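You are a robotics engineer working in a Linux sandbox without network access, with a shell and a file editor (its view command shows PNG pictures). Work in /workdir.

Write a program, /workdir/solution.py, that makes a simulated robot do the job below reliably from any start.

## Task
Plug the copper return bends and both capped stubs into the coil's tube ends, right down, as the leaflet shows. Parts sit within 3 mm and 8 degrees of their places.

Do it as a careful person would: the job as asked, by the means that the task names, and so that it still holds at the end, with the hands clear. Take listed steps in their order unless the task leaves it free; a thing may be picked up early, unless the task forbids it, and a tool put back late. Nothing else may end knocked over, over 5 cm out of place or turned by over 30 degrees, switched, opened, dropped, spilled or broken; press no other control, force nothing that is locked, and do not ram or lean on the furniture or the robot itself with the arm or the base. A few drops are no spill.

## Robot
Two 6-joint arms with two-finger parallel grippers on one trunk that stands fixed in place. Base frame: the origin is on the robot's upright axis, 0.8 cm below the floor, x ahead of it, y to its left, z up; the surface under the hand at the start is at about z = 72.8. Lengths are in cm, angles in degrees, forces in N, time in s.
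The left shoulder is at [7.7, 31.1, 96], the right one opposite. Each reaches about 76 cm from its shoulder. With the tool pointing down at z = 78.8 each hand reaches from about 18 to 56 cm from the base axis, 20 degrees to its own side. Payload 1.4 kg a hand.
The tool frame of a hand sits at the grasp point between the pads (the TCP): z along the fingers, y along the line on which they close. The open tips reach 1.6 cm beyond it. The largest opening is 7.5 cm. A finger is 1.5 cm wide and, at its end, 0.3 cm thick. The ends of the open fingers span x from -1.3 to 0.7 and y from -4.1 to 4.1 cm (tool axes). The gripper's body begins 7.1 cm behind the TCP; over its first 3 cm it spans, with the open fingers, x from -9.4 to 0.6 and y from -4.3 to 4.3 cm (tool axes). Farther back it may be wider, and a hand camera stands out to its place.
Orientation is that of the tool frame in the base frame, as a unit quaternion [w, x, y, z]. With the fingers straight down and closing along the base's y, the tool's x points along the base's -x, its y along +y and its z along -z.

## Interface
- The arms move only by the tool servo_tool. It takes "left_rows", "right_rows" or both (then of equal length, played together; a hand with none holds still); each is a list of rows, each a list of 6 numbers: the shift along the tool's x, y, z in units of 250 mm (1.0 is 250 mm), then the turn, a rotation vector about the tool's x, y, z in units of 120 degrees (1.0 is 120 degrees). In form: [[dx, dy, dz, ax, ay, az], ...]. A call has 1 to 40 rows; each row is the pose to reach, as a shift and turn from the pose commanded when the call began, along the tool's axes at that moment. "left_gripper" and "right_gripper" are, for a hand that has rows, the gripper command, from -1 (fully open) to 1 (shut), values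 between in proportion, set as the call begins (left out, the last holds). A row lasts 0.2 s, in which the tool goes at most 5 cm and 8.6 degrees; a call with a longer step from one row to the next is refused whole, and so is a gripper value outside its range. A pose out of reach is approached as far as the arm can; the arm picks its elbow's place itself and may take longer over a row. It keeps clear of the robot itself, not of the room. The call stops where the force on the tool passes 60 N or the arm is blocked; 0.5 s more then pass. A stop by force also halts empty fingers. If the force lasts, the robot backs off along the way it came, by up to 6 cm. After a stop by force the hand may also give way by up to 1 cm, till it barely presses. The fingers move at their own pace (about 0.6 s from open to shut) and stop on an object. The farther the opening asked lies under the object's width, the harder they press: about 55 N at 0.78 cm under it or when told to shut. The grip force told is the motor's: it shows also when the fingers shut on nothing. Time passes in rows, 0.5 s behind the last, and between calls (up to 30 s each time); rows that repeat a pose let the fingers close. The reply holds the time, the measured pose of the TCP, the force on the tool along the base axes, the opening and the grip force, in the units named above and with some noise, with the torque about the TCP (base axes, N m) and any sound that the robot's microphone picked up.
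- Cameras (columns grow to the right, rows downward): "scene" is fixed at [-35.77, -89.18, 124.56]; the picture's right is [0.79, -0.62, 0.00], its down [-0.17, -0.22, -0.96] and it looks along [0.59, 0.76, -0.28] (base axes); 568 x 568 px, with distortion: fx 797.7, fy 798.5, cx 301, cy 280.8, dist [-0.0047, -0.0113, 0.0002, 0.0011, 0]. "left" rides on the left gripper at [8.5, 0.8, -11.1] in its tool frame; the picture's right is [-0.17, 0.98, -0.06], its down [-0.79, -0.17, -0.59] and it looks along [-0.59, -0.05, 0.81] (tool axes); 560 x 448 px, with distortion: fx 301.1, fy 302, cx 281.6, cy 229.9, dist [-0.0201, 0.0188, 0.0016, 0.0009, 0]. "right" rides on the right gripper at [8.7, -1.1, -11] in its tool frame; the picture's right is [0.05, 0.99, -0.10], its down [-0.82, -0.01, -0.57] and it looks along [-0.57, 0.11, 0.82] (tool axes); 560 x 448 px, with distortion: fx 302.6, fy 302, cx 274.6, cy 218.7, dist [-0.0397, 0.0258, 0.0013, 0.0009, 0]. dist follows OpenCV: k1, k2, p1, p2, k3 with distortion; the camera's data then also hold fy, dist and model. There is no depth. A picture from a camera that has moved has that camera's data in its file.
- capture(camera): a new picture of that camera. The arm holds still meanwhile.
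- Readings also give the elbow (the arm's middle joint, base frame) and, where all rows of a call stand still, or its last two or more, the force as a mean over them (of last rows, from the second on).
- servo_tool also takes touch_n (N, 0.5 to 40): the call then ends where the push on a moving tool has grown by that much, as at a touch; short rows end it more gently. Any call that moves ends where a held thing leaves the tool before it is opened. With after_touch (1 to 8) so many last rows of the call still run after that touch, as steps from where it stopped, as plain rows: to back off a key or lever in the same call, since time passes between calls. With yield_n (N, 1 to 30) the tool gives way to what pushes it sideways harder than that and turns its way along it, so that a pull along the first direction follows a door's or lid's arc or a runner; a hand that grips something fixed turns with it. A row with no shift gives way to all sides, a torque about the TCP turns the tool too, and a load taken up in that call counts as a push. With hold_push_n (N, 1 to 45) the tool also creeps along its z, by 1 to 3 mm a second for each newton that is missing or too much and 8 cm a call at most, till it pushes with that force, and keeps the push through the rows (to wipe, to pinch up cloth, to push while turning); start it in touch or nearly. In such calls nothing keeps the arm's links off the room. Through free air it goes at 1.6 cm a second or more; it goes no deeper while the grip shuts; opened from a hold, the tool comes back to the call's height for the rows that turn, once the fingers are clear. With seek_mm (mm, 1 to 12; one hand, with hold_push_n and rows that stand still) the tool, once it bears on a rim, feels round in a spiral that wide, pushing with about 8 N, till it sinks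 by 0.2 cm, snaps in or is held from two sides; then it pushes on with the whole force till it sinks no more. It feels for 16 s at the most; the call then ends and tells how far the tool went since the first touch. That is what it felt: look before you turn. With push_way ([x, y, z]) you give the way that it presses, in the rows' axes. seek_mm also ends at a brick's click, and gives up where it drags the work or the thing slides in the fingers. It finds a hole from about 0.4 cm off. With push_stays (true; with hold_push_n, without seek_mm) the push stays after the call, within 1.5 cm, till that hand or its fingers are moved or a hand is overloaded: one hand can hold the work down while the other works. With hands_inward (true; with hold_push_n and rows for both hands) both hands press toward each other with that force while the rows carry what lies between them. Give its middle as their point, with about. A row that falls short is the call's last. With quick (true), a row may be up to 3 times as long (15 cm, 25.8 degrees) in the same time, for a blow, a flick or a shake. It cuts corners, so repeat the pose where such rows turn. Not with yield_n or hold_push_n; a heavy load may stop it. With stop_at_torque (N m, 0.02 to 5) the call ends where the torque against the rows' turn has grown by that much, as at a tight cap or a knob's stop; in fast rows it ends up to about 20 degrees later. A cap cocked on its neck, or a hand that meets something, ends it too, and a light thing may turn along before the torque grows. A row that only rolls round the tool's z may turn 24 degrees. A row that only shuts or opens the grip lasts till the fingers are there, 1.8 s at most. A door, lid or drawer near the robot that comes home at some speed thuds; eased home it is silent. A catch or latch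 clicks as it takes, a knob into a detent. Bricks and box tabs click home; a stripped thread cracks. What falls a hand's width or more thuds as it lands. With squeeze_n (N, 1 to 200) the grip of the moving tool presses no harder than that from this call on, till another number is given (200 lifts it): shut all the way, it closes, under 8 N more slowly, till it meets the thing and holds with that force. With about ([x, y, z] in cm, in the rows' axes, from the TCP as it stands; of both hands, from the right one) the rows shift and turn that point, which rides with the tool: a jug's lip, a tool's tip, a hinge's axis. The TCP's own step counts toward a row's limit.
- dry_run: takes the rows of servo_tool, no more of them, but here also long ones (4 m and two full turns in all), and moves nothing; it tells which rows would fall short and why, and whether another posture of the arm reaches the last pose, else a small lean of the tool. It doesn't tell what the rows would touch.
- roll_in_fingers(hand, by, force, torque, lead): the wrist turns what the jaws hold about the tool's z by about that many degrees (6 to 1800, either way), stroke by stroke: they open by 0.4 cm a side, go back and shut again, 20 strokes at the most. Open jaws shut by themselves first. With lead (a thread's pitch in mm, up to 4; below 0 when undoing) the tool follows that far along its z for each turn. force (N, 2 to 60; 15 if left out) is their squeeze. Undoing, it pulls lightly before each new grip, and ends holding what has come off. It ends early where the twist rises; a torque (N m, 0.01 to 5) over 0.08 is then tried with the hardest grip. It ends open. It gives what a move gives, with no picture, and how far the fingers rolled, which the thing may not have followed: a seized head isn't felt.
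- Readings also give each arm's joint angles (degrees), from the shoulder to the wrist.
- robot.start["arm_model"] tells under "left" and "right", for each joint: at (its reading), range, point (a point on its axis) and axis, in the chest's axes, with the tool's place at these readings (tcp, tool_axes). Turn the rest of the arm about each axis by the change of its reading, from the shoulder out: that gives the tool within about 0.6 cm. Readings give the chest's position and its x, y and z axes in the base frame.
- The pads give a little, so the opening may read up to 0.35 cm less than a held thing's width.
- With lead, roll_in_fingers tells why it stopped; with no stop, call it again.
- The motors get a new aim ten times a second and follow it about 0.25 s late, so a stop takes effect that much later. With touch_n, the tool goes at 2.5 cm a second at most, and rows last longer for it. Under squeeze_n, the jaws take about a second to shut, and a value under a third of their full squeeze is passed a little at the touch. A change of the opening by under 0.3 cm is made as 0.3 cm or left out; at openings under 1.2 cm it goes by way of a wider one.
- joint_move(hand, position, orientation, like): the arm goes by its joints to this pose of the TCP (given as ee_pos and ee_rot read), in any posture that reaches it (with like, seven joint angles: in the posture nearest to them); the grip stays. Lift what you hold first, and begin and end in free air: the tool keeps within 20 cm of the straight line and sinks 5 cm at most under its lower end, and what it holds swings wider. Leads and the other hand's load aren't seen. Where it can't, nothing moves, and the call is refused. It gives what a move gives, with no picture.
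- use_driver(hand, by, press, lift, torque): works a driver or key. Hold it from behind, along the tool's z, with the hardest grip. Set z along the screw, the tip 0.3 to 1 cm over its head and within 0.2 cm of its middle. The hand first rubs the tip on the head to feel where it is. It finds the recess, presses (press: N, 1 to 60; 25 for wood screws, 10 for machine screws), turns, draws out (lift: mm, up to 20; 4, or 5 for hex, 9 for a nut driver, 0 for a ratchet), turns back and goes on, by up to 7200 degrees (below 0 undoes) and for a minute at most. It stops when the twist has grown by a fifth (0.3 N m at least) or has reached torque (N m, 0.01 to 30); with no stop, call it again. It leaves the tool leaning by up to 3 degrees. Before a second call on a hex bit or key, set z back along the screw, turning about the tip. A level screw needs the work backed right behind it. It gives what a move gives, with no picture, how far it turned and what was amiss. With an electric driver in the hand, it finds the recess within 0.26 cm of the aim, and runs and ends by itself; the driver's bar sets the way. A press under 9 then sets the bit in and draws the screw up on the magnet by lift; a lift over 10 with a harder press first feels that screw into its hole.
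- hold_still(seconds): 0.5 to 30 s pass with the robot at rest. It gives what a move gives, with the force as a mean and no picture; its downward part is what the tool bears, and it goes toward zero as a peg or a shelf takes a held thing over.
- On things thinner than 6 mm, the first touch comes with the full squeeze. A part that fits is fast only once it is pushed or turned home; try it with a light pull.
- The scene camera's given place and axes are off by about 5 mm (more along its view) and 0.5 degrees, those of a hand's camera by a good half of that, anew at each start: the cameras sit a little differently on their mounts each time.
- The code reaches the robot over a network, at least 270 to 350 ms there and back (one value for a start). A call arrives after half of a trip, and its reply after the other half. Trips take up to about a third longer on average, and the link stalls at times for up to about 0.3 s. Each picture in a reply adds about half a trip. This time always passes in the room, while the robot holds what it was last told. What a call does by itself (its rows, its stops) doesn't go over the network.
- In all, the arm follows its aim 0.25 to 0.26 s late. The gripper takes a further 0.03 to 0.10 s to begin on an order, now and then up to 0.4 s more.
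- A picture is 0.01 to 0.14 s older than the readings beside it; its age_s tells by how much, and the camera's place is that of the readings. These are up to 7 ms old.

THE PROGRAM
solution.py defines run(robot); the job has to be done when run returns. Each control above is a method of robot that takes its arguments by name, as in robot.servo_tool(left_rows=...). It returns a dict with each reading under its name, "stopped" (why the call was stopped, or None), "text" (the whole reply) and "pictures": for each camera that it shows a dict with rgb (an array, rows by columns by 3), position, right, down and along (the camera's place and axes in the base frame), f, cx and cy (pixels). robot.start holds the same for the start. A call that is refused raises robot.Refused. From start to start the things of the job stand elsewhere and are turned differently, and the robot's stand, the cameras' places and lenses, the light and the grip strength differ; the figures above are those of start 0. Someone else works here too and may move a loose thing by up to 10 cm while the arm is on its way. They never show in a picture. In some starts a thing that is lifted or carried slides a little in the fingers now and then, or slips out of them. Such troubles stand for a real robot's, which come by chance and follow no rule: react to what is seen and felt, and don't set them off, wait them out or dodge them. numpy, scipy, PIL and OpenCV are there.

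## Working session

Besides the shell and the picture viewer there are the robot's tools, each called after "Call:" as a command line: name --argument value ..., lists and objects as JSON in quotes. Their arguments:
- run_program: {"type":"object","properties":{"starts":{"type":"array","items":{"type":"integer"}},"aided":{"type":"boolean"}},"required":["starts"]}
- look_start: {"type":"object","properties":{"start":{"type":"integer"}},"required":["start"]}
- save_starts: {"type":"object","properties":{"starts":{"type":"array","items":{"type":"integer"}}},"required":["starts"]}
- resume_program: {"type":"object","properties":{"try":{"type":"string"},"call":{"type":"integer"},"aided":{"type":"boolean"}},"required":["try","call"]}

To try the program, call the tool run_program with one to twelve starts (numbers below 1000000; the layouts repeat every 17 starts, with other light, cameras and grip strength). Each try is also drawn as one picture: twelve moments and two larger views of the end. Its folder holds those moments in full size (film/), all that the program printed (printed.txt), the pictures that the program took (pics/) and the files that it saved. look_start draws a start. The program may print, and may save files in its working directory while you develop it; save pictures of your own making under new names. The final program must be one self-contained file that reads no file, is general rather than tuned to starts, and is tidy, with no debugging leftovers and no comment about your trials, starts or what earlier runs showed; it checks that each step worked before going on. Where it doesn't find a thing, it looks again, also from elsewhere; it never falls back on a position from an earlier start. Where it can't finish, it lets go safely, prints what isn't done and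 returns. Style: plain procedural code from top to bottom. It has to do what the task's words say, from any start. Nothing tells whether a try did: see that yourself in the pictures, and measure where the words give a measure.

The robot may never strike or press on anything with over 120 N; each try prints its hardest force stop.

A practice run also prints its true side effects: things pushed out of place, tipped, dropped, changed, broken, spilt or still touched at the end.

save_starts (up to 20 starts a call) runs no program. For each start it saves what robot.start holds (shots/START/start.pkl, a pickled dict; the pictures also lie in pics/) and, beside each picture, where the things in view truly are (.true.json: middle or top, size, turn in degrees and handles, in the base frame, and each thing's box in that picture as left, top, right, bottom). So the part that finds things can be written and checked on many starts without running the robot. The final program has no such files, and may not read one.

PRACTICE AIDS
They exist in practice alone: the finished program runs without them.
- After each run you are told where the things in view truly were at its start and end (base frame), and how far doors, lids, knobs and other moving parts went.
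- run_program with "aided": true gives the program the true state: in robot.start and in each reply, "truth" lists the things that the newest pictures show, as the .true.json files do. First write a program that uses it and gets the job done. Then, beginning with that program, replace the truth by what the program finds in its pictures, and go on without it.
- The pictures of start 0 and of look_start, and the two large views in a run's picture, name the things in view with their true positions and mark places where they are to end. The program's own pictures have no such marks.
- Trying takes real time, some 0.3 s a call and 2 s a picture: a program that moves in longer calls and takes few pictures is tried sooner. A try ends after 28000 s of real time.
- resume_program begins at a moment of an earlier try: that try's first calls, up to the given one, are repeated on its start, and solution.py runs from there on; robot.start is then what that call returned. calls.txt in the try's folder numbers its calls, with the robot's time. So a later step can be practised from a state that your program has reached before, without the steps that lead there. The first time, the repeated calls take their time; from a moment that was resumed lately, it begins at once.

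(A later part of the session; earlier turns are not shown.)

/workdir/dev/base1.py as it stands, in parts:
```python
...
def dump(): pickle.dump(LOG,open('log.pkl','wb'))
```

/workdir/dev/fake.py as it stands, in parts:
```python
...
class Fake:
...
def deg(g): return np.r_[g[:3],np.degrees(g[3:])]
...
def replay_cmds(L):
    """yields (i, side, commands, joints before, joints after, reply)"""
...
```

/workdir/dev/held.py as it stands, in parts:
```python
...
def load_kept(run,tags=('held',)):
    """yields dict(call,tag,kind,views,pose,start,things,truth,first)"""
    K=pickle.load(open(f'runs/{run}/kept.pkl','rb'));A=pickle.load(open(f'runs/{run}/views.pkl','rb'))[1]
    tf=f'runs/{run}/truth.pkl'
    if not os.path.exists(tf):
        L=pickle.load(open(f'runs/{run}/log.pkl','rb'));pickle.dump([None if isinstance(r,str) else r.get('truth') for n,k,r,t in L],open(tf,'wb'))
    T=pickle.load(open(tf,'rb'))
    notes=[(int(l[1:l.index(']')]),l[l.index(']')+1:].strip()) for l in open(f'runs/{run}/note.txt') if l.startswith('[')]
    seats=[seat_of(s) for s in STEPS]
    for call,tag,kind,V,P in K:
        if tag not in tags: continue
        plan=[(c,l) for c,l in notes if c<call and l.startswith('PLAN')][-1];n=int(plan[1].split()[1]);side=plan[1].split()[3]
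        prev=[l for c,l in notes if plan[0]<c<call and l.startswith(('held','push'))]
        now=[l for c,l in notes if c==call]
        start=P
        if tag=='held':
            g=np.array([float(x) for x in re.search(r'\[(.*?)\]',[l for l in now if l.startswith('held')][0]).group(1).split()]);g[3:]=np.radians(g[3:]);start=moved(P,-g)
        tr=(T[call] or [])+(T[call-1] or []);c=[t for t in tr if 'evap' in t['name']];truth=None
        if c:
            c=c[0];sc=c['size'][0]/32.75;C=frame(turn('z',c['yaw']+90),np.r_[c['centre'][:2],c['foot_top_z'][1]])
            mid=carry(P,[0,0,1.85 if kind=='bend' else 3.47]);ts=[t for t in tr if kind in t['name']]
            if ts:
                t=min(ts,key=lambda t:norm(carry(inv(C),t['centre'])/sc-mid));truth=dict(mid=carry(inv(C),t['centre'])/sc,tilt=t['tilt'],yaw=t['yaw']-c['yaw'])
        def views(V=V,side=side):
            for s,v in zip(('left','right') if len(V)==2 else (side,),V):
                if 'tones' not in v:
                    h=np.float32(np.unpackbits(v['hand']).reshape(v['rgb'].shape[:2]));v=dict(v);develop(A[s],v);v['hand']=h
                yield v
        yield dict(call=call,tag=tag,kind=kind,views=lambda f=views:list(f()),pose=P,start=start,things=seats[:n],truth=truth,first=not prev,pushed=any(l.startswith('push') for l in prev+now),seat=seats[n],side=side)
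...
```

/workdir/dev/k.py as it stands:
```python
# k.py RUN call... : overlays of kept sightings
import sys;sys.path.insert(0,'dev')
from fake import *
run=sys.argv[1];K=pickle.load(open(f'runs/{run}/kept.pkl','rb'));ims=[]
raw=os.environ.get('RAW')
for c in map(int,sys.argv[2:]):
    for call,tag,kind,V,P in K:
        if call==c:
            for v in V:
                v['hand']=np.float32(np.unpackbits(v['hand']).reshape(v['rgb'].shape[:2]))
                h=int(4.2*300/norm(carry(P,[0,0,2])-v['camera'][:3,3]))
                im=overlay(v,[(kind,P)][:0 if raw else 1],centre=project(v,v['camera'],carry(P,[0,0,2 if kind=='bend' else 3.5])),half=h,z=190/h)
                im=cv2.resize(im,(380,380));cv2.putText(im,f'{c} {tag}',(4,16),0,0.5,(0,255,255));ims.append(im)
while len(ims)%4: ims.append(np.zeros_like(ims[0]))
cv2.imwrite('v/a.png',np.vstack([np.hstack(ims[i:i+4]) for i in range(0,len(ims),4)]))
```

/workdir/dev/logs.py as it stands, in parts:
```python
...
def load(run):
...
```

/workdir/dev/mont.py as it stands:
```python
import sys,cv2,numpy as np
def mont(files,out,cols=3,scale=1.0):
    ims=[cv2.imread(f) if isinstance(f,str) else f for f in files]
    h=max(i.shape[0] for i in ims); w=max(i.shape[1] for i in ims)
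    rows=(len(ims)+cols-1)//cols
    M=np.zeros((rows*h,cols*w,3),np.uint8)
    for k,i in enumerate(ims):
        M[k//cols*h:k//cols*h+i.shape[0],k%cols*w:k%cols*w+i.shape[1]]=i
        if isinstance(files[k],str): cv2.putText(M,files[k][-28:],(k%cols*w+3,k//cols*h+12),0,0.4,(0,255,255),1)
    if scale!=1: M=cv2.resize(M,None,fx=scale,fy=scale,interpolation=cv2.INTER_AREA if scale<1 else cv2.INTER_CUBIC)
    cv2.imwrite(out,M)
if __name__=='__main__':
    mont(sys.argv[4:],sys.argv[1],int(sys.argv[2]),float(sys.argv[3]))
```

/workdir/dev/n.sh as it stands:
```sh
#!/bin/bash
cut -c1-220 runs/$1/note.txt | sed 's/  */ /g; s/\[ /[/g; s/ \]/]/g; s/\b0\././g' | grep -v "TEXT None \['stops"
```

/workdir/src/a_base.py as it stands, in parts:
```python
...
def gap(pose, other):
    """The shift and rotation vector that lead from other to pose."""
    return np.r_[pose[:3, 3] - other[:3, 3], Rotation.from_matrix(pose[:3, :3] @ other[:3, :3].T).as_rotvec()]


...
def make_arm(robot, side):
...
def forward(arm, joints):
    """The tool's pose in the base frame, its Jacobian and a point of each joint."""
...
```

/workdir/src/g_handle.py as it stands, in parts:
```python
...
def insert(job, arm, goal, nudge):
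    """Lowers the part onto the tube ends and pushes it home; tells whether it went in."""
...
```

Call:
run_program --starts '[3,6,8,9,10,11,12,13,14,16,0,5]' --aided true

```text
start 3: the program ran to its end; ended at 1051 s after 548 calls; force stops 0; side effects: none; picture: runs/015_start3/film.png
truly, at the start (base frame, cm): return bend middle [29.7, 30.7, 75.5], turned 12.0 degrees; return bend middle [34.9, 36.8, 75.5], turned 96.0 degrees; return bend middle [39.7, 37.3, 75.5], turned 96.0 degrees; return bend middle [45.4, 43.3, 75.1], turned -49.0 degrees; return bend middle [39.8, -18.1, 73.3], turned 4.0 degrees; return bend middle [44.5, -9.5, 75.5], turned 96.0 degrees; return bend middle [49.3, -9.0, 75.5], turned 96.0 degrees; yellow capped inlet stub middle [32.4, -3.5, 77.2], turned -48.0 degrees; blue capped outlet stub middle [34.4, -14.8, 77.2], turned -73.0 degrees; evaporator coil middle [44.5, 14.2, 80.0], turned -84.0 degrees; coil job board middle [39.7, 13.7, 73.7], turned -84.0 degrees; paint brush middle [53.7, 41.8, 73.6], turned -85.0 degrees; coil leaflet middle [61.0, 3.7, 86.0], turned -84.0 degrees; wire brush middle [62.7, 39.1, 74.8], turned -84.0 degrees; sponge middle [55.3, -26.5, 74.4]
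truly, at the end (base frame, cm): return bend middle [41.9, 22.1, 87.1], turned 95.0 degrees; return bend middle [42.6, 14.8, 87.1], turned -84.0 degrees; return bend middle [45.3, 20.6, 87.1], turned 96.0 degrees; return bend middle [46.0, 13.3, 87.1], turned -85.0 degrees; return bend middle [45.5, 1.3, 87.1], turned 155.0 degrees; return bend middle [43.3, 7.5, 87.1], turned 96.0 degrees; return bend middle [46.7, 6.0, 87.1], turned 96.0 degrees; yellow capped inlet stub middle [41.4, 27.6, 88.8], turned 4.0 degrees; blue capped outlet stub middle [44.7, 26.1, 88.8], turned -2.0 degrees; paint brush middle [53.7, 41.8, 73.6], turned -85.0 degrees; evaporator coil middle [44.3, 14.1, 80.0], turned -84.0 degrees; sponge middle [55.3, -26.5, 74.4]; wire brush middle [62.7, 39.1, 74.8], turned -84.0 degrees; coil job board middle [39.6, 13.6, 73.7], turned -84.0 degrees
truly, parts that move: bench scale tare button slides from 0 (shut) to 2 (open) mm: -0 at the start, -0 to -0 on the way, -0 at the end; long nose pliers handle turns from 0 (shut) to 35 (open) degrees: -0 at the start, -0 to -0 on the way, -0 at the end
Setback with 6 parts in: the part sits badly in the fingers.
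9 of 9 parts are in place.
calls 549 real 1430 cpu 122

start 6: the program ran to its end; ended at 849 s after 451 calls; force stops 0; side effects: none; picture: runs/015_start6/film.png
truly, at the start (base frame, cm): return bend middle [39.2, 16.4, 74.5], turned 85.0 degrees; return bend middle [39.7, 21.6, 74.5], turned -6.0 degrees; return bend middle [47.5, 26.1, 72.3], turned -37.0 degrees; return bend middle [52.7, 22.1, 74.1], turned 93.0 degrees; return bend middle [40.3, -32.5, 74.5], turned 85.0 degrees; return bend middle [45.2, -32.9, 74.5], turned 85.0 degrees; return bend middle [50.2, -33.3, 74.5], turned 85.0 degrees; yellow capped inlet stub middle [35.5, -29.8, 76.3], turned -106.0 degrees; blue capped outlet stub middle [33.4, -36.9, 76.3], turned -54.0 degrees; evaporator coil middle [49.6, -8.8, 79.2], turned -95.0 degrees; coil job board middle [44.7, -8.5, 72.7], turned -95.0 degrees
truly, at the end (base frame, cm): return bend middle [51.2, -9.9, 86.6], turned 85.0 degrees; return bend middle [51.8, -2.4, 86.6], turned -94.0 degrees; return bend middle [47.4, -15.3, 86.6], turned -95.0 degrees; return bend middle [48.7, -0.2, 86.6], turned 85.0 degrees; return bend middle [50.6, -17.5, 86.6], turned 85.0 degrees; return bend middle [48.6, -22.1, 86.6], turned -35.0 degrees; return bend middle [48.1, -7.7, 86.6], turned 86.0 degrees; yellow capped inlet stub middle [49.1, 5.5, 88.3], turned -3.0 degrees; blue capped outlet stub middle [52.2, 3.3, 88.3], turned 67.0 degrees; sponge middle [61.7, -53.5, 73.3]; wiring loom middle [57.4, 74.2, 81.2]; degreaser spray trigger middle [72.2, -55.2, 94.2], turned to -0.0 degrees (shut 0.0, open 20.0); control box middle [39.2, 84.8, 80.4], turned 26.0 degrees
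truly, parts that move: degreaser spray trigger turns from 0 (shut) to 20 (open) degrees: -0 at the start, -0 to -0 on the way, -0 at the end; long nose pliers handle turns from 0 (shut) to 35 (open) degrees: -0 at the start, -0 to -0 on the way, -0 at the end; bench scale tare button slides from 0 (shut) to 2 (open) mm: -0 at the start, -0 to -0 on the way, -0 at the end; thermostat dial turns from -50 (shut) to 50 (open) degrees: -50 at the start, -50 to -50 on the way, -50 at the end; fresh air lever slides from 0 (shut) to 45 (open) mm: 0 at the start, 0 to 0 on the way, 0 at the end
9 of 9 parts are in place.
calls 452 real 1148 cpu 98

start 8: the program ran to its end; ended at 819 s after 453 calls; force stops 0; side effects: none; picture: runs/015_start8/film.png
truly, at the start (base frame, cm): return bend middle [37.7, 15.0, 74.3], turned -117.0 degrees; return bend middle [42.2, 27.5, 74.3], turned 87.0 degrees; return bend middle [35.6, 34.7, 73.5], turned -164.0 degrees; return bend middle [51.5, 27.0, 74.3], turned 87.0 degrees; return bend middle [39.8, -18.5, 74.3], turned 87.0 degrees; return bend middle [44.5, -18.8, 74.3], turned 87.0 degrees; return bend middle [49.7, -26.0, 74.0], turned -90.0 degrees; yellow capped inlet stub middle [31.3, -12.7, 75.1], turned -148.0 degrees; blue capped outlet stub middle [30.6, -25.7, 75.1], turned -122.0 degrees; evaporator coil middle [48.0, 4.1, 78.8], turned -93.0 degrees; coil job board middle [43.3, 4.4, 72.6], turned -93.0 degrees; sponge middle [58.4, -42.9, 73.3]
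truly, at the end (base frame, cm): return bend middle [46.8, 12.3, 85.7], turned -93.0 degrees; return bend middle [49.4, 3.2, 85.7], turned 87.0 degrees; return bend middle [49.8, 10.3, 85.7], turned 87.0 degrees; return bend middle [46.5, 5.1, 85.7], turned 87.0 degrees; return bend middle [49.1, -4.0, 85.7], turned 87.0 degrees; return bend middle [46.1, -2.0, 85.7], turned 88.0 degrees; return bend middle [47.4, -8.4, 85.7], turned -33.0 degrees; yellow capped inlet stub middle [47.0, 17.7, 87.4], turned -94.0 degrees; blue capped outlet stub middle [50.1, 15.7, 87.4], turned -94.0 degrees; sponge middle [58.4, -42.9, 73.3]; paint brush middle [61.2, 31.0, 72.4], turned -80.0 degrees
truly, parts that move: bench scale tare button slides from 0 (shut) to 2 (open) mm: -0 at the start, -0 to -0 on the way, -0 at the end; degreaser spray trigger turns from 0 (shut) to 20 (open) degrees: -0 at the start, -0 to -0 on the way, -0 at the end; long nose pliers handle turns from 0 (shut) to 35 (open) degrees: -0 at the start, -0 to -0 on the way, -0 at the end
9 of 9 parts are in place.
calls 454 real 1125 cpu 100

start 9: the program ran to its end; ended at 1397 s after 686 calls; force stops 0; side effects: none; picture: runs/015_start9/film.png
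truly, at the start (base frame, cm): return bend middle [44.6, 8.5, 74.1], turned 91.0 degrees; return bend middle [52.9, 20.4, 74.1], turned 84.0 degrees; return bend middle [57.6, 19.9, 74.1], turned 84.0 degrees; return bend middle [62.3, 19.4, 74.1], turned 84.0 degrees; return bend middle [48.0, -25.8, 74.1], turned 84.0 degrees; return bend middle [53.3, -32.6, 72.5], turned -37.0 degrees; return bend middle [57.4, -26.8, 74.1], turned 84.0 degrees; yellow capped inlet stub middle [41.4, -21.4, 75.7], turned 25.0 degrees; blue capped outlet stub middle [40.5, -31.9, 74.9], turned 112.0 degrees
truly, at the end (base frame, cm): return bend middle [58.2, -11.7, 85.5], turned 84.0 degrees; return bend middle [59.0, -4.5, 85.5], turned 84.0 degrees; return bend middle [59.7, 2.7, 85.5], turned 84.0 degrees; return bend middle [56.8, 4.8, 85.5], turned 84.0 degrees; return bend middle [55.3, -9.5, 85.5], turned 84.0 degrees; return bend middle [56.2, -16.0, 85.5], turned -36.0 degrees; return bend middle [56.0, -2.4, 85.5], turned 84.0 degrees; yellow capped inlet stub middle [57.3, 10.2, 87.2], turned 53.0 degrees; blue capped outlet stub middle [60.3, 8.1, 87.2], turned 90.0 degrees; sponge middle [64.9, -51.8, 73.0]
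truly, parts that move: long nose pliers handle turns from 0 (shut) to 35 (open) degrees: -0 at the start, -0 to -0 on the way, -0 at the end; degreaser spray trigger turns from 0 (shut) to 20 (open) degrees: -0 at the start, -0 to -0 on the way, -0 at the end
Setback with 1 parts in: the part sits badly in the fingers.
Setback with 1 parts in: the part slipped out of the fingers.
Setback with 6 parts in: the part sits badly in the fingers.
Setback with 6 parts in: a part is not where it was seen.
Setback with 6 parts in: a grip missed its part.
9 of 9 parts are in place.
calls 687 real 1571 cpu 175

start 10: the program ran to its end; ended at 1439 s after 671 calls; force stops 0; side effects: none; picture: runs/015_start10/film.png
truly, at the start (base frame, cm): return bend middle [27.5, 11.2, 74.1], turned -113.0 degrees; return bend middle [34.8, 10.6, 74.5], turned -100.0 degrees; return bend middle [42.5, 23.0, 74.5], turned 84.0 degrees; return bend middle [31.2, -16.1, 74.5], turned -102.0 degrees; return bend middle [32.4, -32.1, 72.3], turned -8.0 degrees; return bend middle [37.1, -33.7, 72.3], turned -77.0 degrees; yellow capped inlet stub middle [24.5, -15.8, 75.3], turned -18.0 degrees; blue capped outlet stub middle [25.8, -20.7, 76.2], turned -174.0 degrees; evaporator coil middle [42.7, -1.3, 79.1], turned -96.0 degrees; coil job board middle [37.8, -0.8, 72.7], turned -96.0 degrees; coil leaflet middle [57.8, -16.3, 85.0], turned -96.0 degrees; sponge middle [48.8, -44.9, 73.3]; paint brush middle [57.5, 23.8, 72.5], turned -89.0 degrees
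truly, at the end (base frame, cm): return bend middle [41.1, -0.9, 86.4], turned -92.0 degrees; return bend middle [41.4, 6.6, 86.4], turned -92.0 degrees; return bend middle [44.5, 4.6, 86.4], turned 88.0 degrees; return bend middle [44.2, -2.9, 86.4], turned 88.0 degrees; return bend middle [43.9, -10.3, 86.4], turned -92.0 degrees; return bend middle [42.1, -15.0, 86.4], turned 148.0 degrees; return bend middle [40.8, -8.4, 86.4], turned 88.0 degrees; yellow capped inlet stub middle [41.6, 12.2, 88.1], turned 36.0 degrees; blue capped outlet stub middle [44.8, 10.3, 88.1], turned -131.0 degrees; sponge middle [48.8, -44.9, 73.3]; degreaser spray middle [67.0, -49.3, 85.2], turned -124.0 degrees; long screwdriver middle [60.3, 52.3, 73.4], turned -92.0 degrees; paint brush middle [57.5, 23.8, 72.5], turned -89.0 degrees
truly, parts that move: degreaser spray trigger turns from 0 (shut) to 20 (open) degrees: -0 at the start, -0 to -0 on the way, -0 at the end; long nose pliers handle turns from 0 (shut) to 35 (open) degrees: -0 at the start, -0 to -0 on the way, -0 at the end; bench scale tare button slides from 0 (shut) to 2 (open) mm: -0 at the start, -0 to -0 on the way, -0 at the end
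Setback with 1 parts in: the part sits badly in the fingers.
Setback with 1 parts in: the part sits badly in the fingers.
Setback with 4 parts in: a part does not sit in its place.
9 of 9 parts are in place.
calls 672 real 1619 cpu 189

start 11: the program ran to its end; ended at 1177 s after 596 calls; force stops 0; side effects: none; picture: runs/015_start11/film.png
truly, at the start (base frame, cm): return bend middle [50.2, 9.0, 75.0], turned 81.0 degrees; return bend middle [52.7, 24.2, 75.0], turned 84.0 degrees; return bend middle [57.6, 23.6, 75.0], turned 84.0 degrees; return bend middle [62.4, 23.1, 75.0], turned 84.0 degrees; return bend middle [49.4, -18.9, 75.0], turned 165.0 degrees; return bend middle [50.5, -31.9, 72.8], turned 8.0 degrees; return bend middle [57.2, -24.7, 75.0], turned 84.0 degrees; yellow capped inlet stub middle [42.9, -15.7, 76.7], turned -33.0 degrees; blue capped outlet stub middle [37.9, -22.7, 75.8], turned 102.0 degrees
truly, at the end (base frame, cm): return bend middle [53.9, -6.4, 86.8], turned 86.0 degrees; return bend middle [54.4, 1.0, 86.8], turned 86.0 degrees; return bend middle [58.0, 6.4, 86.8], turned 86.0 degrees; return bend middle [57.5, -1.0, 86.8], turned 87.0 degrees; return bend middle [55.1, -13.1, 86.8], turned 146.0 degrees; return bend middle [55.0, 8.5, 86.8], turned 87.0 degrees; return bend middle [57.0, -8.5, 86.8], turned 86.0 degrees; yellow capped inlet stub middle [55.3, 14.1, 88.6], turned 1.0 degrees; blue capped outlet stub middle [58.5, 12.0, 88.6], turned 127.0 degrees; sponge middle [61.8, -47.3, 73.8]
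truly, parts that move: long nose pliers handle turns from 0 (shut) to 35 (open) degrees: -0 at the start, -0 to -0 on the way, -0 at the end; bench scale tare button slides from 0 (shut) to 2 (open) mm: -0 at the start, -0 to -0 on the way, -0 at the end; degreaser spray trigger turns from 0 (shut) to 20 (open) degrees: -0 at the start, -0 to -0 on the way, -0 at the end
Setback with 4 parts in: there is no clear way.
Setback with 4 parts in: the arm was held up.
Setback with 4 parts in: the arm was held up.
9 of 9 parts are in place.
calls 597 real 1455 cpu 150

start 12: the program ran to its end; ended at 847 s after 473 calls; force stops 0; side effects: none; picture: runs/015_start12/film.png
truly, at the start (base frame, cm): return bend middle [35.4, 10.8, 74.7], turned 144.0 degrees; return bend middle [41.5, 16.7, 74.7], turned -94.0 degrees; return bend middle [46.2, 16.3, 74.7], turned 86.0 degrees; return bend middle [51.0, 15.9, 74.7], turned 86.0 degrees; return bend middle [37.9, -29.9, 74.7], turned 86.0 degrees; return bend middle [39.6, -37.2, 74.3], turned -84.0 degrees; return bend middle [48.3, -38.0, 72.9], turned 6.0 degrees; yellow capped inlet stub middle [31.6, -24.5, 76.4], turned 33.0 degrees; blue capped outlet stub middle [29.8, -36.8, 75.5], turned 82.0 degrees; evaporator coil middle [46.8, -7.2, 79.2], turned -94.0 degrees; coil job board middle [42.1, -6.8, 73.0], turned -94.0 degrees; coil leaflet middle [62.5, -21.9, 85.3], turned -94.0 degrees; sponge middle [55.7, -49.1, 73.6]
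truly, at the end (base frame, cm): return bend middle [48.8, -1.0, 86.2], turned 86.0 degrees; return bend middle [47.8, -15.5, 86.2], turned -94.0 degrees; return bend middle [48.3, -8.2, 86.2], turned 86.0 degrees; return bend middle [45.3, -6.2, 86.2], turned 86.0 degrees; return bend middle [45.9, -19.9, 86.2], turned -34.0 degrees; return bend middle [44.8, -13.4, 86.2], turned 86.0 degrees; return bend middle [45.9, 1.1, 86.2], turned 86.0 degrees; yellow capped inlet stub middle [46.2, 6.5, 87.9], turned 4.0 degrees; blue capped outlet stub middle [49.3, 4.5, 87.9], turned -147.0 degrees; sponge middle [55.7, -49.1, 73.6]; thermostat dial middle [30.2, 84.5, 85.5], turned to -50.0 degrees (shut -50.0, open 50.0); degreaser spray trigger middle [70.4, -53.1, 94.5], turned to -0.0 degrees (shut 0.0, open 20.0); wiring loom middle [54.5, 75.9, 81.5]; long screwdriver middle [63.5, 46.7, 73.7], turned -90.0 degrees; control box middle [36.3, 86.4, 80.7], turned 27.0 degrees; fresh air lever middle [41.7, 89.0, 93.5], slid to 0.0 (shut 0.0, open 4.5)
truly, parts that move: degreaser spray trigger turns from 0 (shut) to 20 (open) degrees: -0 at the start, -0 to -0 on the way, -0 at the end; thermostat dial turns from -50 (shut) to 50 (open) degrees: -50 at the start, -50 to -50 on the way, -50 at the end; long nose pliers handle turns from 0 (shut) to 35 (open) degrees: -0 at the start, -0 to -0 on the way, -0 at the end; fresh air lever slides from 0 (shut) to 45 (open) mm: 0 at the start, 0 to 0 on the way, 0 at the end; bench scale tare button slides from 0 (shut) to 2 (open) mm: -0 at the start, -0 to -0 on the way, -0 at the end
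9 of 9 parts are in place.
calls 474 real 1152 cpu 91

start 13: the program ran to its end; ended at 832 s after 441 calls; force stops 0; side effects: none; picture: runs/015_start13/film.png
truly, at the start (base frame, cm): return bend middle [44.8, 12.9, 74.6], turned 114.0 degrees; return bend middle [53.4, 36.8, 72.4], turned -45.0 degrees; return bend middle [55.6, 23.6, 74.6], turned 85.0 degrees; return bend middle [60.0, 28.2, 74.6], turned 161.0 degrees; return bend middle [46.3, -24.7, 74.6], turned 85.0 degrees; return bend middle [52.8, -29.9, 74.6], turned 177.0 degrees; return bend middle [56.3, -25.6, 74.6], turned 85.0 degrees; yellow capped inlet stub middle [39.2, -19.7, 76.4], turned 90.0 degrees; blue capped outlet stub middle [41.2, -26.6, 76.4], turned 97.0 degrees
truly, at the end (base frame, cm): return bend middle [55.1, 7.7, 86.7], turned 85.0 degrees; return bend middle [53.7, -7.5, 86.7], turned -95.0 degrees; return bend middle [58.2, 5.5, 86.7], turned 85.0 degrees; return bend middle [54.4, 0.1, 86.7], turned 85.0 degrees; return bend middle [54.8, -14.3, 86.7], turned -35.0 degrees; return bend middle [56.9, -9.7, 86.7], turned -95.0 degrees; return bend middle [57.5, -2.1, 86.7], turned 85.0 degrees; yellow capped inlet stub middle [55.6, 13.4, 88.5], turned 102.0 degrees; blue capped outlet stub middle [58.7, 11.2, 88.5], turned 145.0 degrees
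truly, parts that move: long nose pliers handle turns from 0 (shut) to 35 (open) degrees: -0 at the start, -0 to -0 on the way, -0 at the end
9 of 9 parts are in place.
calls 442 real 1096 cpu 91

start 14: the program ran to its end; ended at 856 s after 461 calls; force stops 0; side effects: none; picture: runs/015_start14/film.png
truly, at the start (base frame, cm): return bend middle [30.6, 25.3, 73.5], turned 52.0 degrees; return bend middle [36.9, 39.8, 73.9], turned 95.0 degrees; return bend middle [41.6, 40.2, 73.9], turned 95.0 degrees; return bend middle [40.2, 47.9, 73.0], turned -5.0 degrees; return bend middle [38.4, 1.9, 73.9], turned 49.0 degrees; return bend middle [46.0, -13.1, 73.0], turned 3.0 degrees; return bend middle [50.3, -4.8, 73.9], turned 95.0 degrees; yellow capped inlet stub middle [34.0, -6.3, 75.5], turned 33.0 degrees; blue capped outlet stub middle [35.6, -14.3, 74.7], turned -96.0 degrees; evaporator coil middle [45.9, 17.7, 78.3], turned -85.0 degrees; coil job board middle [41.3, 17.3, 72.2], turned -85.0 degrees; paint brush middle [54.9, 45.8, 72.0], turned -78.0 degrees; sponge middle [58.9, -25.8, 72.9]; coil leaflet middle [63.9, 5.8, 84.5], turned -85.0 degrees; wire brush middle [63.4, 42.4, 73.2], turned -70.0 degrees
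truly, at the end (base frame, cm): return bend middle [43.6, 25.5, 85.1], turned -85.0 degrees; return bend middle [44.3, 18.5, 85.1], turned -85.0 degrees; return bend middle [46.8, 24.0, 85.1], turned 95.0 degrees; return bend middle [47.5, 17.0, 85.1], turned -85.0 degrees; return bend middle [44.9, 11.4, 85.1], turned -85.0 degrees; return bend middle [47.0, 5.4, 85.1], turned -25.0 degrees; return bend middle [48.1, 9.9, 85.1], turned 95.0 degrees; yellow capped inlet stub middle [43.2, 30.8, 86.8], turned 98.0 degrees; blue capped outlet stub middle [46.4, 29.3, 86.8], turned -24.0 degrees; paint brush middle [54.9, 45.8, 72.0], turned -78.0 degrees; evaporator coil middle [45.9, 17.7, 78.3], turned -85.0 degrees; coil job board middle [41.3, 17.3, 72.2], turned -85.0 degrees; wire brush middle [63.4, 42.4, 73.2], turned -70.0 degrees; sponge middle [58.9, -25.8, 72.9]
truly, parts that move: long nose pliers handle turns from 0 (shut) to 35 (open) degrees: -0 at the start, -0 to -0 on the way, -0 at the end; degreaser spray trigger turns from 0 (shut) to 20 (open) degrees: -0 at the start, -0 to -0 on the way, -0 at the end
9 of 9 parts are in place.
calls 462 real 1153 cpu 88

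start 16: the program ran to its end; ended at 868 s after 447 calls; force stops 0; side effects: none; picture: runs/015_start16/film.png
truly, at the start (base frame, cm): return bend middle [42.5, 8.1, 73.8], turned 114.0 degrees; return bend middle [50.4, 20.4, 73.8], turned 84.0 degrees; return bend middle [55.1, 19.9, 73.8], turned 84.0 degrees; return bend middle [59.9, 19.4, 73.8], turned 84.0 degrees; return bend middle [45.4, -26.1, 73.8], turned 84.0 degrees; return bend middle [52.5, -34.3, 72.9], turned 176.0 degrees; return bend middle [54.9, -27.1, 73.8], turned 84.0 degrees; yellow capped inlet stub middle [41.9, -18.6, 75.4], turned 43.0 degrees; blue capped outlet stub middle [38.2, -23.0, 75.4], turned 20.0 degrees
truly, at the end (base frame, cm): return bend middle [56.5, -4.7, 85.3], turned 84.0 degrees; return bend middle [54.3, 4.7, 85.3], turned 83.0 degrees; return bend middle [57.3, 2.5, 85.3], turned 84.0 degrees; return bend middle [53.5, -2.6, 85.3], turned 84.0 degrees; return bend middle [55.7, -11.9, 85.3], turned 84.0 degrees; return bend middle [52.8, -9.8, 85.3], turned -96.0 degrees; return bend middle [53.6, -16.3, 85.3], turned -36.0 degrees; yellow capped inlet stub middle [54.9, 10.1, 87.0], turned 94.0 degrees; blue capped outlet stub middle [57.8, 7.9, 87.0], turned 68.0 degrees; sponge middle [61.9, -52.8, 72.7]
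truly, parts that move: degreaser spray trigger turns from 0 (shut) to 20 (open) degrees: -0 at the start, -0 to -0 on the way, -0 at the end; long nose pliers handle turns from 0 (shut) to 35 (open) degrees: -0 at the start, -0 to -0 on the way, -0 at the end
9 of 9 parts are in place.
calls 448 real 1147 cpu 91

start 0: the program ran to its end; ended at 1257 s after 573 calls; force stops 0; side effects: none; picture: runs/015_start0/film.png
truly, at the start (base frame, cm): return bend middle [34.7, 28.4, 75.5], turned 83.0 degrees; return bend middle [42.1, 32.6, 75.5], turned -10.0 degrees; return bend middle [44.1, 27.3, 75.5], turned 83.0 degrees; return bend middle [29.9, -25.3, 74.7], turned -165.0 degrees; return bend middle [38.6, -18.5, 75.5], turned 83.0 degrees; return bend middle [43.3, -19.0, 75.5], turned 83.0 degrees; yellow capped inlet stub middle [29.5, -15.2, 77.2], turned 11.0 degrees; blue capped outlet stub middle [29.0, -19.5, 77.2], turned 61.0 degrees; evaporator coil middle [43.7, 4.1, 79.9], turned -97.0 degrees; coil leaflet middle [58.7, -11.3, 86.1], turned -97.0 degrees; coil job board middle [39.0, 4.7, 73.8], turned -97.0 degrees; sponge middle [44.9, -39.4, 74.5]; paint brush middle [57.5, 29.1, 73.6], turned -86.0 degrees
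truly, at the end (base frame, cm): return bend middle [34.5, 22.0, 74.3], turned -72.0 degrees; return bend middle [42.8, 4.5, 86.9], turned 84.0 degrees; return bend middle [29.9, -25.3, 74.7], turned -165.0 degrees; return bend middle [42.0, -2.6, 86.9], turned 84.0 degrees; return bend middle [43.3, -19.0, 75.5], turned 83.0 degrees; yellow capped inlet stub middle [29.5, -15.2, 77.2], turned 11.0 degrees; blue capped outlet stub middle [29.0, -19.5, 77.2], turned 61.0 degrees; sponge middle [44.9, -39.4, 74.5]; degreaser spray middle [70.8, -45.4, 86.3], turned -151.0 degrees
truly, parts that move: long nose pliers handle turns from 0 (shut) to 35 (open) degrees: -0 at the start, -0 to -0 on the way, -0 at the end; degreaser spray trigger turns from 0 (shut) to 20 (open) degrees: -0 at the start, -0 to -0 on the way, -0 at the end
Setback with 4 parts in: a part does not sit in its place.
Setback with 4 parts in: the part sits badly in the fingers.
Setback with 4 parts in: a grip missed its part.
Setback with 4 parts in: the part sits badly in the fingers.
Setback with 4 parts in: the part slipped out of the fingers.
Setback with 4 parts in: a grip missed its part.
Not done: return bend in tube ends (3, 4).
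Not done: return bend in tube ends (5, 6).
Not done: return bend in tube ends (7, 15).
Not done: blue capped outlet stub in tube ends (8,).
Not done: yellow capped inlet stub in tube ends (0,).
4 of 9 parts are in place.
calls 574 real 1568 cpu 224

start 5: the program ran to its end; ended at 1340 s after 668 calls; force stops 0; side effects: none; picture: runs/015_start5/film.png
truly, at the start (base frame, cm): return bend middle [41.4, 30.1, 74.2], turned 75.0 degrees; return bend middle [45.3, 29.8, 74.2], turned -59.0 degrees; return bend middle [51.5, 39.0, 74.2], turned 94.0 degrees; return bend middle [56.2, 39.4, 74.2], turned 94.0 degrees; return bend middle [51.6, -15.1, 73.4], turned -84.0 degrees; return bend middle [55.1, -7.2, 74.2], turned 94.0 degrees; return bend middle [61.0, -14.4, 73.4], turned 137.0 degrees; yellow capped inlet stub middle [43.2, -6.6, 75.9], turned -177.0 degrees; blue capped outlet stub middle [43.7, -12.7, 75.9], turned -17.0 degrees
truly, at the end (base frame, cm): return bend middle [53.1, 16.8, 85.6], turned -84.0 degrees; return bend middle [56.4, 15.3, 85.6], turned -84.0 degrees; return bend middle [52.4, 24.0, 85.6], turned 96.0 degrees; return bend middle [55.7, 22.5, 85.6], turned 95.0 degrees; return bend middle [53.9, 9.6, 85.6], turned -84.0 degrees; return bend middle [57.1, 8.2, 85.6], turned 96.0 degrees; return bend middle [56.0, 3.5, 85.6], turned 156.0 degrees; yellow capped inlet stub middle [51.8, 29.4, 87.3], turned -151.0 degrees; blue capped outlet stub middle [55.1, 27.9, 87.3], turned 58.0 degrees; evaporator coil middle [54.7, 16.1, 78.6], turned -84.0 degrees; paint brush middle [64.7, 43.4, 72.4], turned -85.0 degrees
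truly, parts that move: long nose pliers handle turns from 0 (shut) to 35 (open) degrees: -0 at the start, -0 to -0 on the way, -0 at the end; degreaser spray trigger turns from 0 (shut) to 20 (open) degrees: -0 at the start, -0 to -0 on the way, -0 at the end
Setback with 3 parts in: the held part could not be measured.
9 of 9 parts are in place.
calls 669 real 1700 cpu 142
```

```bash
cd /workdir && rm -rf runs/01[0-5]_*/pics && cat > dev/moves.py <<'E'
# when did the coil move
import sys,pickle,os,numpy as np
for run in sys.argv[1:]:
    tf=f'runs/{run}/truth.pkl'
    if not os.path.exists(tf):
        L=pickle.load(open(f'runs/{run}/log.pkl','rb'));pickle.dump([None if isinstance(r,str) else r.get('truth') for n,k,r,t in L],open(tf,'wb'));del L
    T=pickle.load(open(tf,'rb'));last=None;out=[]
    for i,t in enumerate(T):
        c=[x for x in t or [] if 'evap' in x['name']]
        if c:
            p=np.r_[c[0]['centre'][:2],c[0]['yaw']]
            if last is None: last=p
            elif (abs(p-last)>[.15,.15,.5]).any(): out.append(f'{j}-{i}:{np.round(p-last,1).tolist()}');last=p
            j=i
    if out: print(run,*out)
E
python3 dev/moves.py $(ls runs | grep ^015) | dev/sq
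cat > dev/w.sh <<'E'
#!/bin/bash
# w.sh RUN from to [pattern-to-drop]
dev/n.sh $1 | awk -F'[][]' -v a=$2 -v b=$3 '$2>=a && $2<=b' | grep -v "trim\|errors${4:+\\|$4}" | dev/sq | cut -c1-150
E
chmod +x dev/w.sh; grep -h SETBACK runs/015_start{0,3,5,9,10,11}/note.txt | cut -c1-36 | tr '\n' ';' | sed 's/SETBACK //g'
```

```text
015_start0 333-334:[-1.0, .6, .0] 334-335:[-1.3, .9, 1.0]
015_start10 453-454:[.0, -.5, 4.0]
015_start11 78-79:[-.7, .2, 1.0] 120-121:[-.7, .3, 1.0]
015_start3 174-175:[-.2, -.1, .0]
015_start5 81-82:[.2, .0, .0] 82-83:[-.3, .0, .0] 200-201:[-.4, .0, 1.0] 201-202:[-.3, .0, 1.0]
[286] a part does not sit in;[376] the part sits badly in;[474] a grip missed its part;[520] the part sits badly in;[523] the part slipped out o;[572] a grip missed its part;[382] the part sits badly in;[233] the held part could no;[129] the part sits badly in;[133] the part slipped out o;[415] the part sits badly in;[462] a part is not where it;[511] a grip missed its part;[119] the part sits badly in;[179] the part sits badly in;[407] a part does not sit in;[307] there is no clear way;[313] the arm was held up;[319] the arm was held up;
```

```bash
cd /workdir && dev/w.sh 015_start11 66 82; dev/w.sh 015_start11 108 122; echo; dev/w.sh 015_start5 66 84;  dev/w.sh 015_start5 186 234; echo; dev/w.sh 015_start10 370 408; dev/w.sh 015_start10 436 456
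```

```text
[66] FOUND ('b', [-16.4, -23.3, -13.4], 1.0, .93) ('y', [-12.2, -16.0, -12.5], 1.0, .85) ('b', [-7.2, 23.0, -12.5], 1.0, .94) ('b', [2.3, -23.1, -12.5
[66] PLAN 0 bend left [-3. 23. -12.] 1.00 (36, 12, 0, (1.2)) 1.30 1.11
[70] part 10 [-. .21 -.08 -.] .92 tool [.22 -.01 -.14 1.04 .69 -.56]
[72] part 4 [.06 .04 .01 -.3] .95 tool [.29 -.23 -.11 .25 .53 -.82]
[74] part 1.80 [.01 .03 . .07] .94 tool [. -.23 -.05 .53 -.06 -.12]
[76] part 0 [.02 -.03 . .66] .92 tool [.18 .02 -.14 .11 -.3 .47]
[78] grip 1.20 [.19 .09 -.14 -.14 -.31 .13]
[109] check .93 .97 [-.09 -.02 -.01 .07 1. -.41] TRUE [-.09 -. -.08] 0
[109] PLAN 1 bend left [2. 23. -13.] 1.00 (36, 27, 0, (1.1)) 1.46 1.18
[112] part 10 [-1.37 .54 -.11 1.58] .94 tool [.01 1.15 1.08 .97 -1.73 .55]
[114] part 4 [.07 .08 .02 -.34] .97 tool [.28 -.06 -.13 -.05 -.03 -.85]
[116] part 1.80 [. .02 .02 .3] .96 tool [.1 -.18 -.14 .03 .06 -.04]
[118] part 0 [-. .06 -.01 -.47] .97 tool [.13 -. -.09 -.14 .29 -.36]
[120] grip 1.22 [.15 .02 -.09 -.24 .29 -.63]

[69] FOUND ('y', [-14.1, -21.6, -12.5], 1.0, .87) ('b', [-14.3, -27.7, -12.5], 1.0, .94) ('b', [2.6, 23.0, -12.5], 1.0, .9) ('b', [-2.2, 23.0, -12.5],
[69] PLAN 0 bend left [3. 23. -12.] 1.00 (-24, -18, 0, (1.9)) 1.06 1.79
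[73] part 10 [-.16 .08 .01 -.61] .96 tool [-.17 -.03 -.04 .08 -.43 -.49]
[75] part 4 [.07 .05 .08 -.7] .97 tool [-.04 .15 -.14 .37 -.28 -.71]
[77] part 1.80 [.02 .08 .04 .55] .93 tool [.02 .11 -.03 .03 -.04 .24]
[79] part 0 [.01 .02 .02 -.86] .87 tool [-.07 -.2 -.05 .66 -.64 -.43]
[82] grip 1.19 [.05 . -.08 -.08 -.37 -1.91]
[188] check .96 .97 [-.07 . -.01 -.09 1.18 -.18] TRUE [.07 . -.05] 0
[188] PLAN 3 bend left [-2. 23. -12.] 1.00 (-24, -3, 0, (1.5)) 1.06 1.48
[191] part 10 [.12 .08 .06 -.83] .96 tool [.11 -.11 -.08 .82 -.63 -.06]
[193] part 4 [-.04 .03 .03 -.28] .96 tool [-.2 .04 .17 -.74 -.43 -.51]
[195] part 1.80 [-.02 . .05 -.23] .90 tool [-.11 .11 .03 -.01 -.26 -.16]
[197] part 0 [. .02 .07 .46] .85 tool [-.01 .27 .12 -.15 .2 .36]
[200] grip 1.19 [-.07 .03 .12 .16 .14 -1.27]
[206] held [1.04 .18 .25 5.38 -19.42 .59] 1.00 [(.88, 122), (.8, 378)]
[212] held [.43 .28 .41 17.15 -7.15 -5.74] .82 [None, (.89, 357)]
[219] held [.02 -.78 . -17.21 -.97 1.45] .74 [None, (.81, 351)]
[226] held [.04 .95 2.08 30.73 -2.85 -.12] .82 [None, (.87, 275)]
[233] held [-.12 -1.83 -1.7 -27.76 3.43 -3.34] .76 [None, (.76, 298)]
[233] SETBACK the held part could not be measured

[370] part 4 [-.05 -.2 -. .71] .77 tool [.23 .04 -.08 .2 .1 .68]
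[372] part 1.80 [-.02 -.1 .01 .68] .73 tool [.01 -.02 .02 .25 -.16 .63]
[374] part 0 [-. -.16 .01 1.32] .69 tool [.16 -.08 -.1 .51 -.19 1.34]
[376] grip 1.12 [.18 -.06 -.11 .48 -.19 1.36]
[382] held [-.1 1.23 .43 11.27 -1.68 -10.47] .97 [(.79, 187), (.88, 245)]
[388] held [.33 .15 -.02 1.77 -1.93 9.06] .98 [(.79, 141), (.88, 362)]
[391] held [-.05 -.04 -.07 .83 .51 .35] 1.00 [(.76, 119), (.86, 309)]
[391] off [-.32 .27 .02] [.95 1.39 .96]
[396] held [-.02 -.02 .01 -.35 .06 -.27] .98 [(.74, 121), (.86, 311)]
[396] off [-.05 . .] [1.05 .49 .32]
[399] held [. .09 .02 .46 .4 .04] .31 [(.78, 98), (.85, 300)]
[399] push 0 [-.03 -.06 .32 1.01 1.57 .1] TRUE [.12 .01 .3] 2
[403] held [.03 .1 .03 .21 .11 .46] .31 [(.84, 99), (.88, 301)]
[403] push 8 [-.03 -.09 .1 .89 1.61 .08] TRUE [.12 .01 .11] 2
[407] check .62 .96 [-.29 .05 -.03 .81 9.85 1.05] TRUE [.02 -. -.08] 0
[407] SETBACK a part does not sit in its place
[442] FOUND ('b', [-14.4, -20.2, -12.5], 1.0, .92) ('y', [-15.9, -15.6, -13.4], 1.0, .88) ('b', [-9.7, -8.3, -11.9], -.0, .83) ('b', [-12.3, .7, -11.9
[442] PLAN 4 bend right [-2. 1. -1.] 1.00 (0, 27, 0, (1.4)) 1.99 1.45
[445] part 10 [-.08 -.12 .03 3.98] .84 tool [.22 .2 -.14 2.1 -.22 3.52]
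[447] part 4 [.37 .12 -.02 2.43] .71 tool [.2 .11 -.35 .86 -.09 2.77]
[449] part 1.80 [-.2 .05 .01 -.26] .35 tool [.02 -.2 -.26 -.06 -. -.15]
[451] part 0 [-.15 -.01 -. -.01] .20 tool [.01 -.21 -.11 .14 -.12 -.35]
[453] grip 1.26 [.02 .08 -.08 .07 -.17 1.33]
```

```bash
cd /workdir && cat > dev/t35.py <<'E'
import sys;sys.path.insert(0,'dev')
from fake import *
for run in sys.argv[1:]:
    L=pickle.load(open(f'runs/{run}/log.pkl','rb'));N=open(f'runs/{run}/note.txt').read().split('\n');G={};A={s:make_arm(Fake(L),s) for s in('left','right')}
    for l in N:
        if 'PLAN' in l: plan=' '.join(l.replace('np.float64','').split()[2:])[:52]
        if '] grip' in l: G[int(l[1:l.index(']')])]=plan
    for i,s,C,b,a,r in replay_cmds(L):
        F=lambda q:forward(A[s],q)[0]
        if i in G: f0=r[s+'_force'];d0=deg(gap(F(a),F(b)))
        if i-1 in G and i<int(os.environ.get('M',400)): print(i,G[i-1],'close',d0[:3].round(1),'lift',deg(gap(F(a),F(b))).round(1),'F',np.round(r[s+'_force']))
E
OMP_NUM_THREADS=1 M=300 python3 dev/t35.py 015_start11 015_start5 015_start13 015_start8| dev/sq
```

```text
79 0 bend left [-3. 23. -12.] 1.00 (36, 12, 0, (1.2)) close [. -. .] lift [-1. .2 .2 -.3 2.9 1.3] F [2. -. -8.]
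121 1 bend left [2. 23. -13.] 1.00 (36, 27, 0, (1.1)) 1 close [. . .] lift [-.9 .3 .3 .2 2.9 1.5] F [4. -2. -9.]
161 2 bend right [2. -23. -12.] 1.00 (-24, 27, 0, (1.2) close [-. -. .] lift [-.4 -.1 1.9 -. .8 -.] F [-1. 1. -2.]
213 3 bend right [-4. -29. -13.] -.00 (-90, 12, 0, (. close [-. . .1] lift [-.2 . 2.2 .1 .7 -.] F [. . -3.]
83 0 bend left [3. 23. -12.] 1.00 (-24, -18, 0, (1.9)) close [-.2 -.1 -.] lift [-.4 .1 .3 .6 1.7 .6] F [4. . -7.]
128 1 bend left [-9. 14. -12.] 1.00 (24, 12, 0, (1.3)) close [.1 . .] lift [-. -. 2.5 . .1 .] F [-. . -2.]
165 2 bend left [-2. -23. -12.] 1.00 (36, 12, 0, (1.2)) close [-. .1 .1] lift [-.3 .2 1.7 .9 .6 -.3] F [. -1. -3.]
201 3 bend left [-2. 23. -12.] 1.00 (-24, -3, 0, (1.5)) close [-. -. .] lift [-1.1 -.2 .5 -.5 3.3 .8] F [3. -1. -10.]
79 0 bend left [-3. 23. -12.] 1.00 (36, 12, 0, (1.2)) close [. -. .] lift [-.1 .1 2.4 . .2 .] F [-. . -2.]
114 1 bend right [2. -23. -12.] 1.00 (-24, 27, 0, (1.2) close [-. . .] lift [-.3 -. 2. -. .6 .] F [. . -3.]
161 2 bend right [-1. -27. -12.] 1.00 (-24, 12, 0, (1.3 close [. -. .] lift [-.3 . 2.3 -.1 1. .] F [-1. -. -2.]
197 3 bend left [-12. 12. -12.] 1.00 (24, 12, 0, (1.3)) close [. . .] lift [-.1 .1 2.4 .2 .4 .] F [-1. . -2.]
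233 4 bend left [1. 28. -12.] 1.00 (24, 27, 0, (1.2)) 0 close [-. . .] lift [. -. 2.4 -. -.2 .] F [-1. -. -2.]
270 5 bend left [-7. 34. -13.] -.00 (90, 12, 0, (.5)) close [-. . .] lift [-.2 -. 2.4 -.1 .8 .] F [1. -. -3.]
79 0 bend left [-14. 30. -13.] 1.00 (24, 12, 0, (1.3)) close [-. . .] lift [.1 -. 2.4 . .1 -.] F [. . -3.]
113 1 bend left [-7. 23. -12.] 1.00 (24, 12, 0, (1.3)) close [.1 . .] lift [.1 . 2.5 -. -.1 .] F [. . -2.]
161 2 bend right [-7. -23. -12.] 1.00 (0, 27, 0, (1.4)) close [-. -. -.] lift [-.3 -.1 2.2 -.2 .6 .] F [-1. . -2.]
205 3 bend left [-11. 10. -13.] 1.00 (0, 12, 0, (1.4)) 1 close [-. -. -.] lift [-. .1 2.5 .1 .1 .] F [. . -2.]
246 4 bend left [2. 23. -12.] 1.00 (0, 27, 0, (1.4)) 1. close [-. . .] lift [.1 .1 2.4 . -.2 -.3] F [-. 1. -2.]
288 5 bend right [-3. -23. -12.] 1.00 (0, 27, 0, (1.4)) close [.1 . .] lift [.1 -. 2.5 -.1 .1 .] F [. . -2.]
```

```bash
cd /workdir && dev/w.sh 015_start0 262 286;  dev/w.sh 015_start0 320 376; export OMP_NUM_THREADS=1; python3 dev/k.py 015_start5 206 212 && cp v/a.png /tmp/1.png; python3 dev/k.py 015_start10 399 407 && cp v/a.png /tmp/2.png;  python3 dev/k.py 015_start0 282 286 && python3 -c "
import cv2,numpy as np
cv2.imwrite('v/a.png',np.vstack([cv2.imread(f) for f in ('/tmp/1.png','/tmp/2.png','v/a.png')]))"
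```

```text
[265] held [-.02 .28 .4 -.83 .07 .47] .98 [(.78, 174), (.89, 310)]
[268] held [.01 -.09 -.09 .09 -.78 .84] .95 [(.87, 137), (.88, 257)]
[268] off [-.13 . .02] [.91 -.06 -.66]
[271] held [.01 .01 . .08 -.22 .14] .96 [(.84, 136), (.87, 254)]
[271] off [-.05 . .01] [.89 -.07 -1.1]
[274] held [. .03 .03 .04 .15 -.07] .64 [(.86, 126), (.9, 253)]
[274] push 0 [.02 -.01 .76 .36 .26 .28] TRUE [.03 .02 .75] 1
[278] held [.02 .01 .02 -.15 -.32 -.12] .62 [(.82, 128), (.9, 249)]
[278] push 8 [.03 .01 .2 .47 .31 .33] TRUE [.03 .02 .15] 2
[282] held [-. -. -.01 .15 -.2 -.18] .62 [(.83, 129), (.88, 249)]
[282] push 14 [.03 .01 -.01 .55 .16 .26] TRUE [.03 .02 -.05] 2
[286] check .75 .89 [-.27 .03 -.02 .68 10.6 .89] TRUE [-.07 .01 -.05] 0
[286] SETBACK a part does not sit in its place
[321] FOUND ('y', [-11.8, -21.0, -12.5], 1.0, .87) ('b', [-11.8, -25.3, -12.5], 1.0, .97) ('b', [2.2, -23.2, -12.5], 1.0, .93) ('b', [-10.2, -31.0, -1
[321] PLAN 4 bend left [-2. 1. -1.] 1.00 (24, 27, 0, (1.2)) 1.42 1.09
[325] part 10 [-.13 -. -.05 -.61] .88 tool [.55 .15 -.03 .94 -.67 -1.85]
[327] part 4 [.08 -.16 -.19 -.41] .92 tool [.42 .07 -.46 -.13 -1.07 -.92]
[329] part 1.80 [.02 . -. .23] .88 tool [.05 -.18 -.04 .42 .17 .31]
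[331] part 0 [-.01 -.02 -.01 -.22] .92 tool [.06 .06 -.05 .08 .1 -.24]
[333] grip 1.08 [.17 -.23 -.07 .72 .37 -.46]
[339] held [.98 .26 -1.38 -7.59 -7.92 3.15] .80 [None, None]
[342] held [.19 -.15 .04 -1.04 -3.21 -4.74] .75 [None, None]
[342] off [.24 .04 -.14] [1.03 -1.11 -3.54]
[348] held [.21 .03 .01 .64 -2. -1.06] .76 [None, None]
[348] off [.25 -.03 -.04] [1.04 -1.58 -4.62]
[352] held [.25 -.06 .03 .36 -2.05 -3.83] .72 [None, None]
[352] off [.26 -.03 -.13] [.99 -1.47 -5.96]
[356] held [.25 -.06 .06 -.37 -2.09 -1.6] .63 [None, None]
[356] off [.18 -.06 -.07] [.97 -2.5 -6.96]
[361] held [.13 -.06 -.07 -.61 -1.08 1.25] .45 [None, None]
[361] push 0 [-.14 .11 .21 -1.47 -4.31 -.56] TRUE [1.53 -1.61 1.95] 6
[365] held [.36 -.1 -.14 .49 -1.42 -1.97] .56 [None, None]
[365] push 8 [-.79 .41 -1.41 .02 -3.1 -2.58] TRUE [.69 -1.29 .45] 4
[370] held [1.41 .37 -1.54 19.94 -11.4 13.19] .84 [None, (.7, 317)]
[376] held [-1.56 -2.67 .52 -26.67 -12.42 -7.8] .61 [None, (.82, 234)]
[376] SETBACK the part sits badly in the fingers
```

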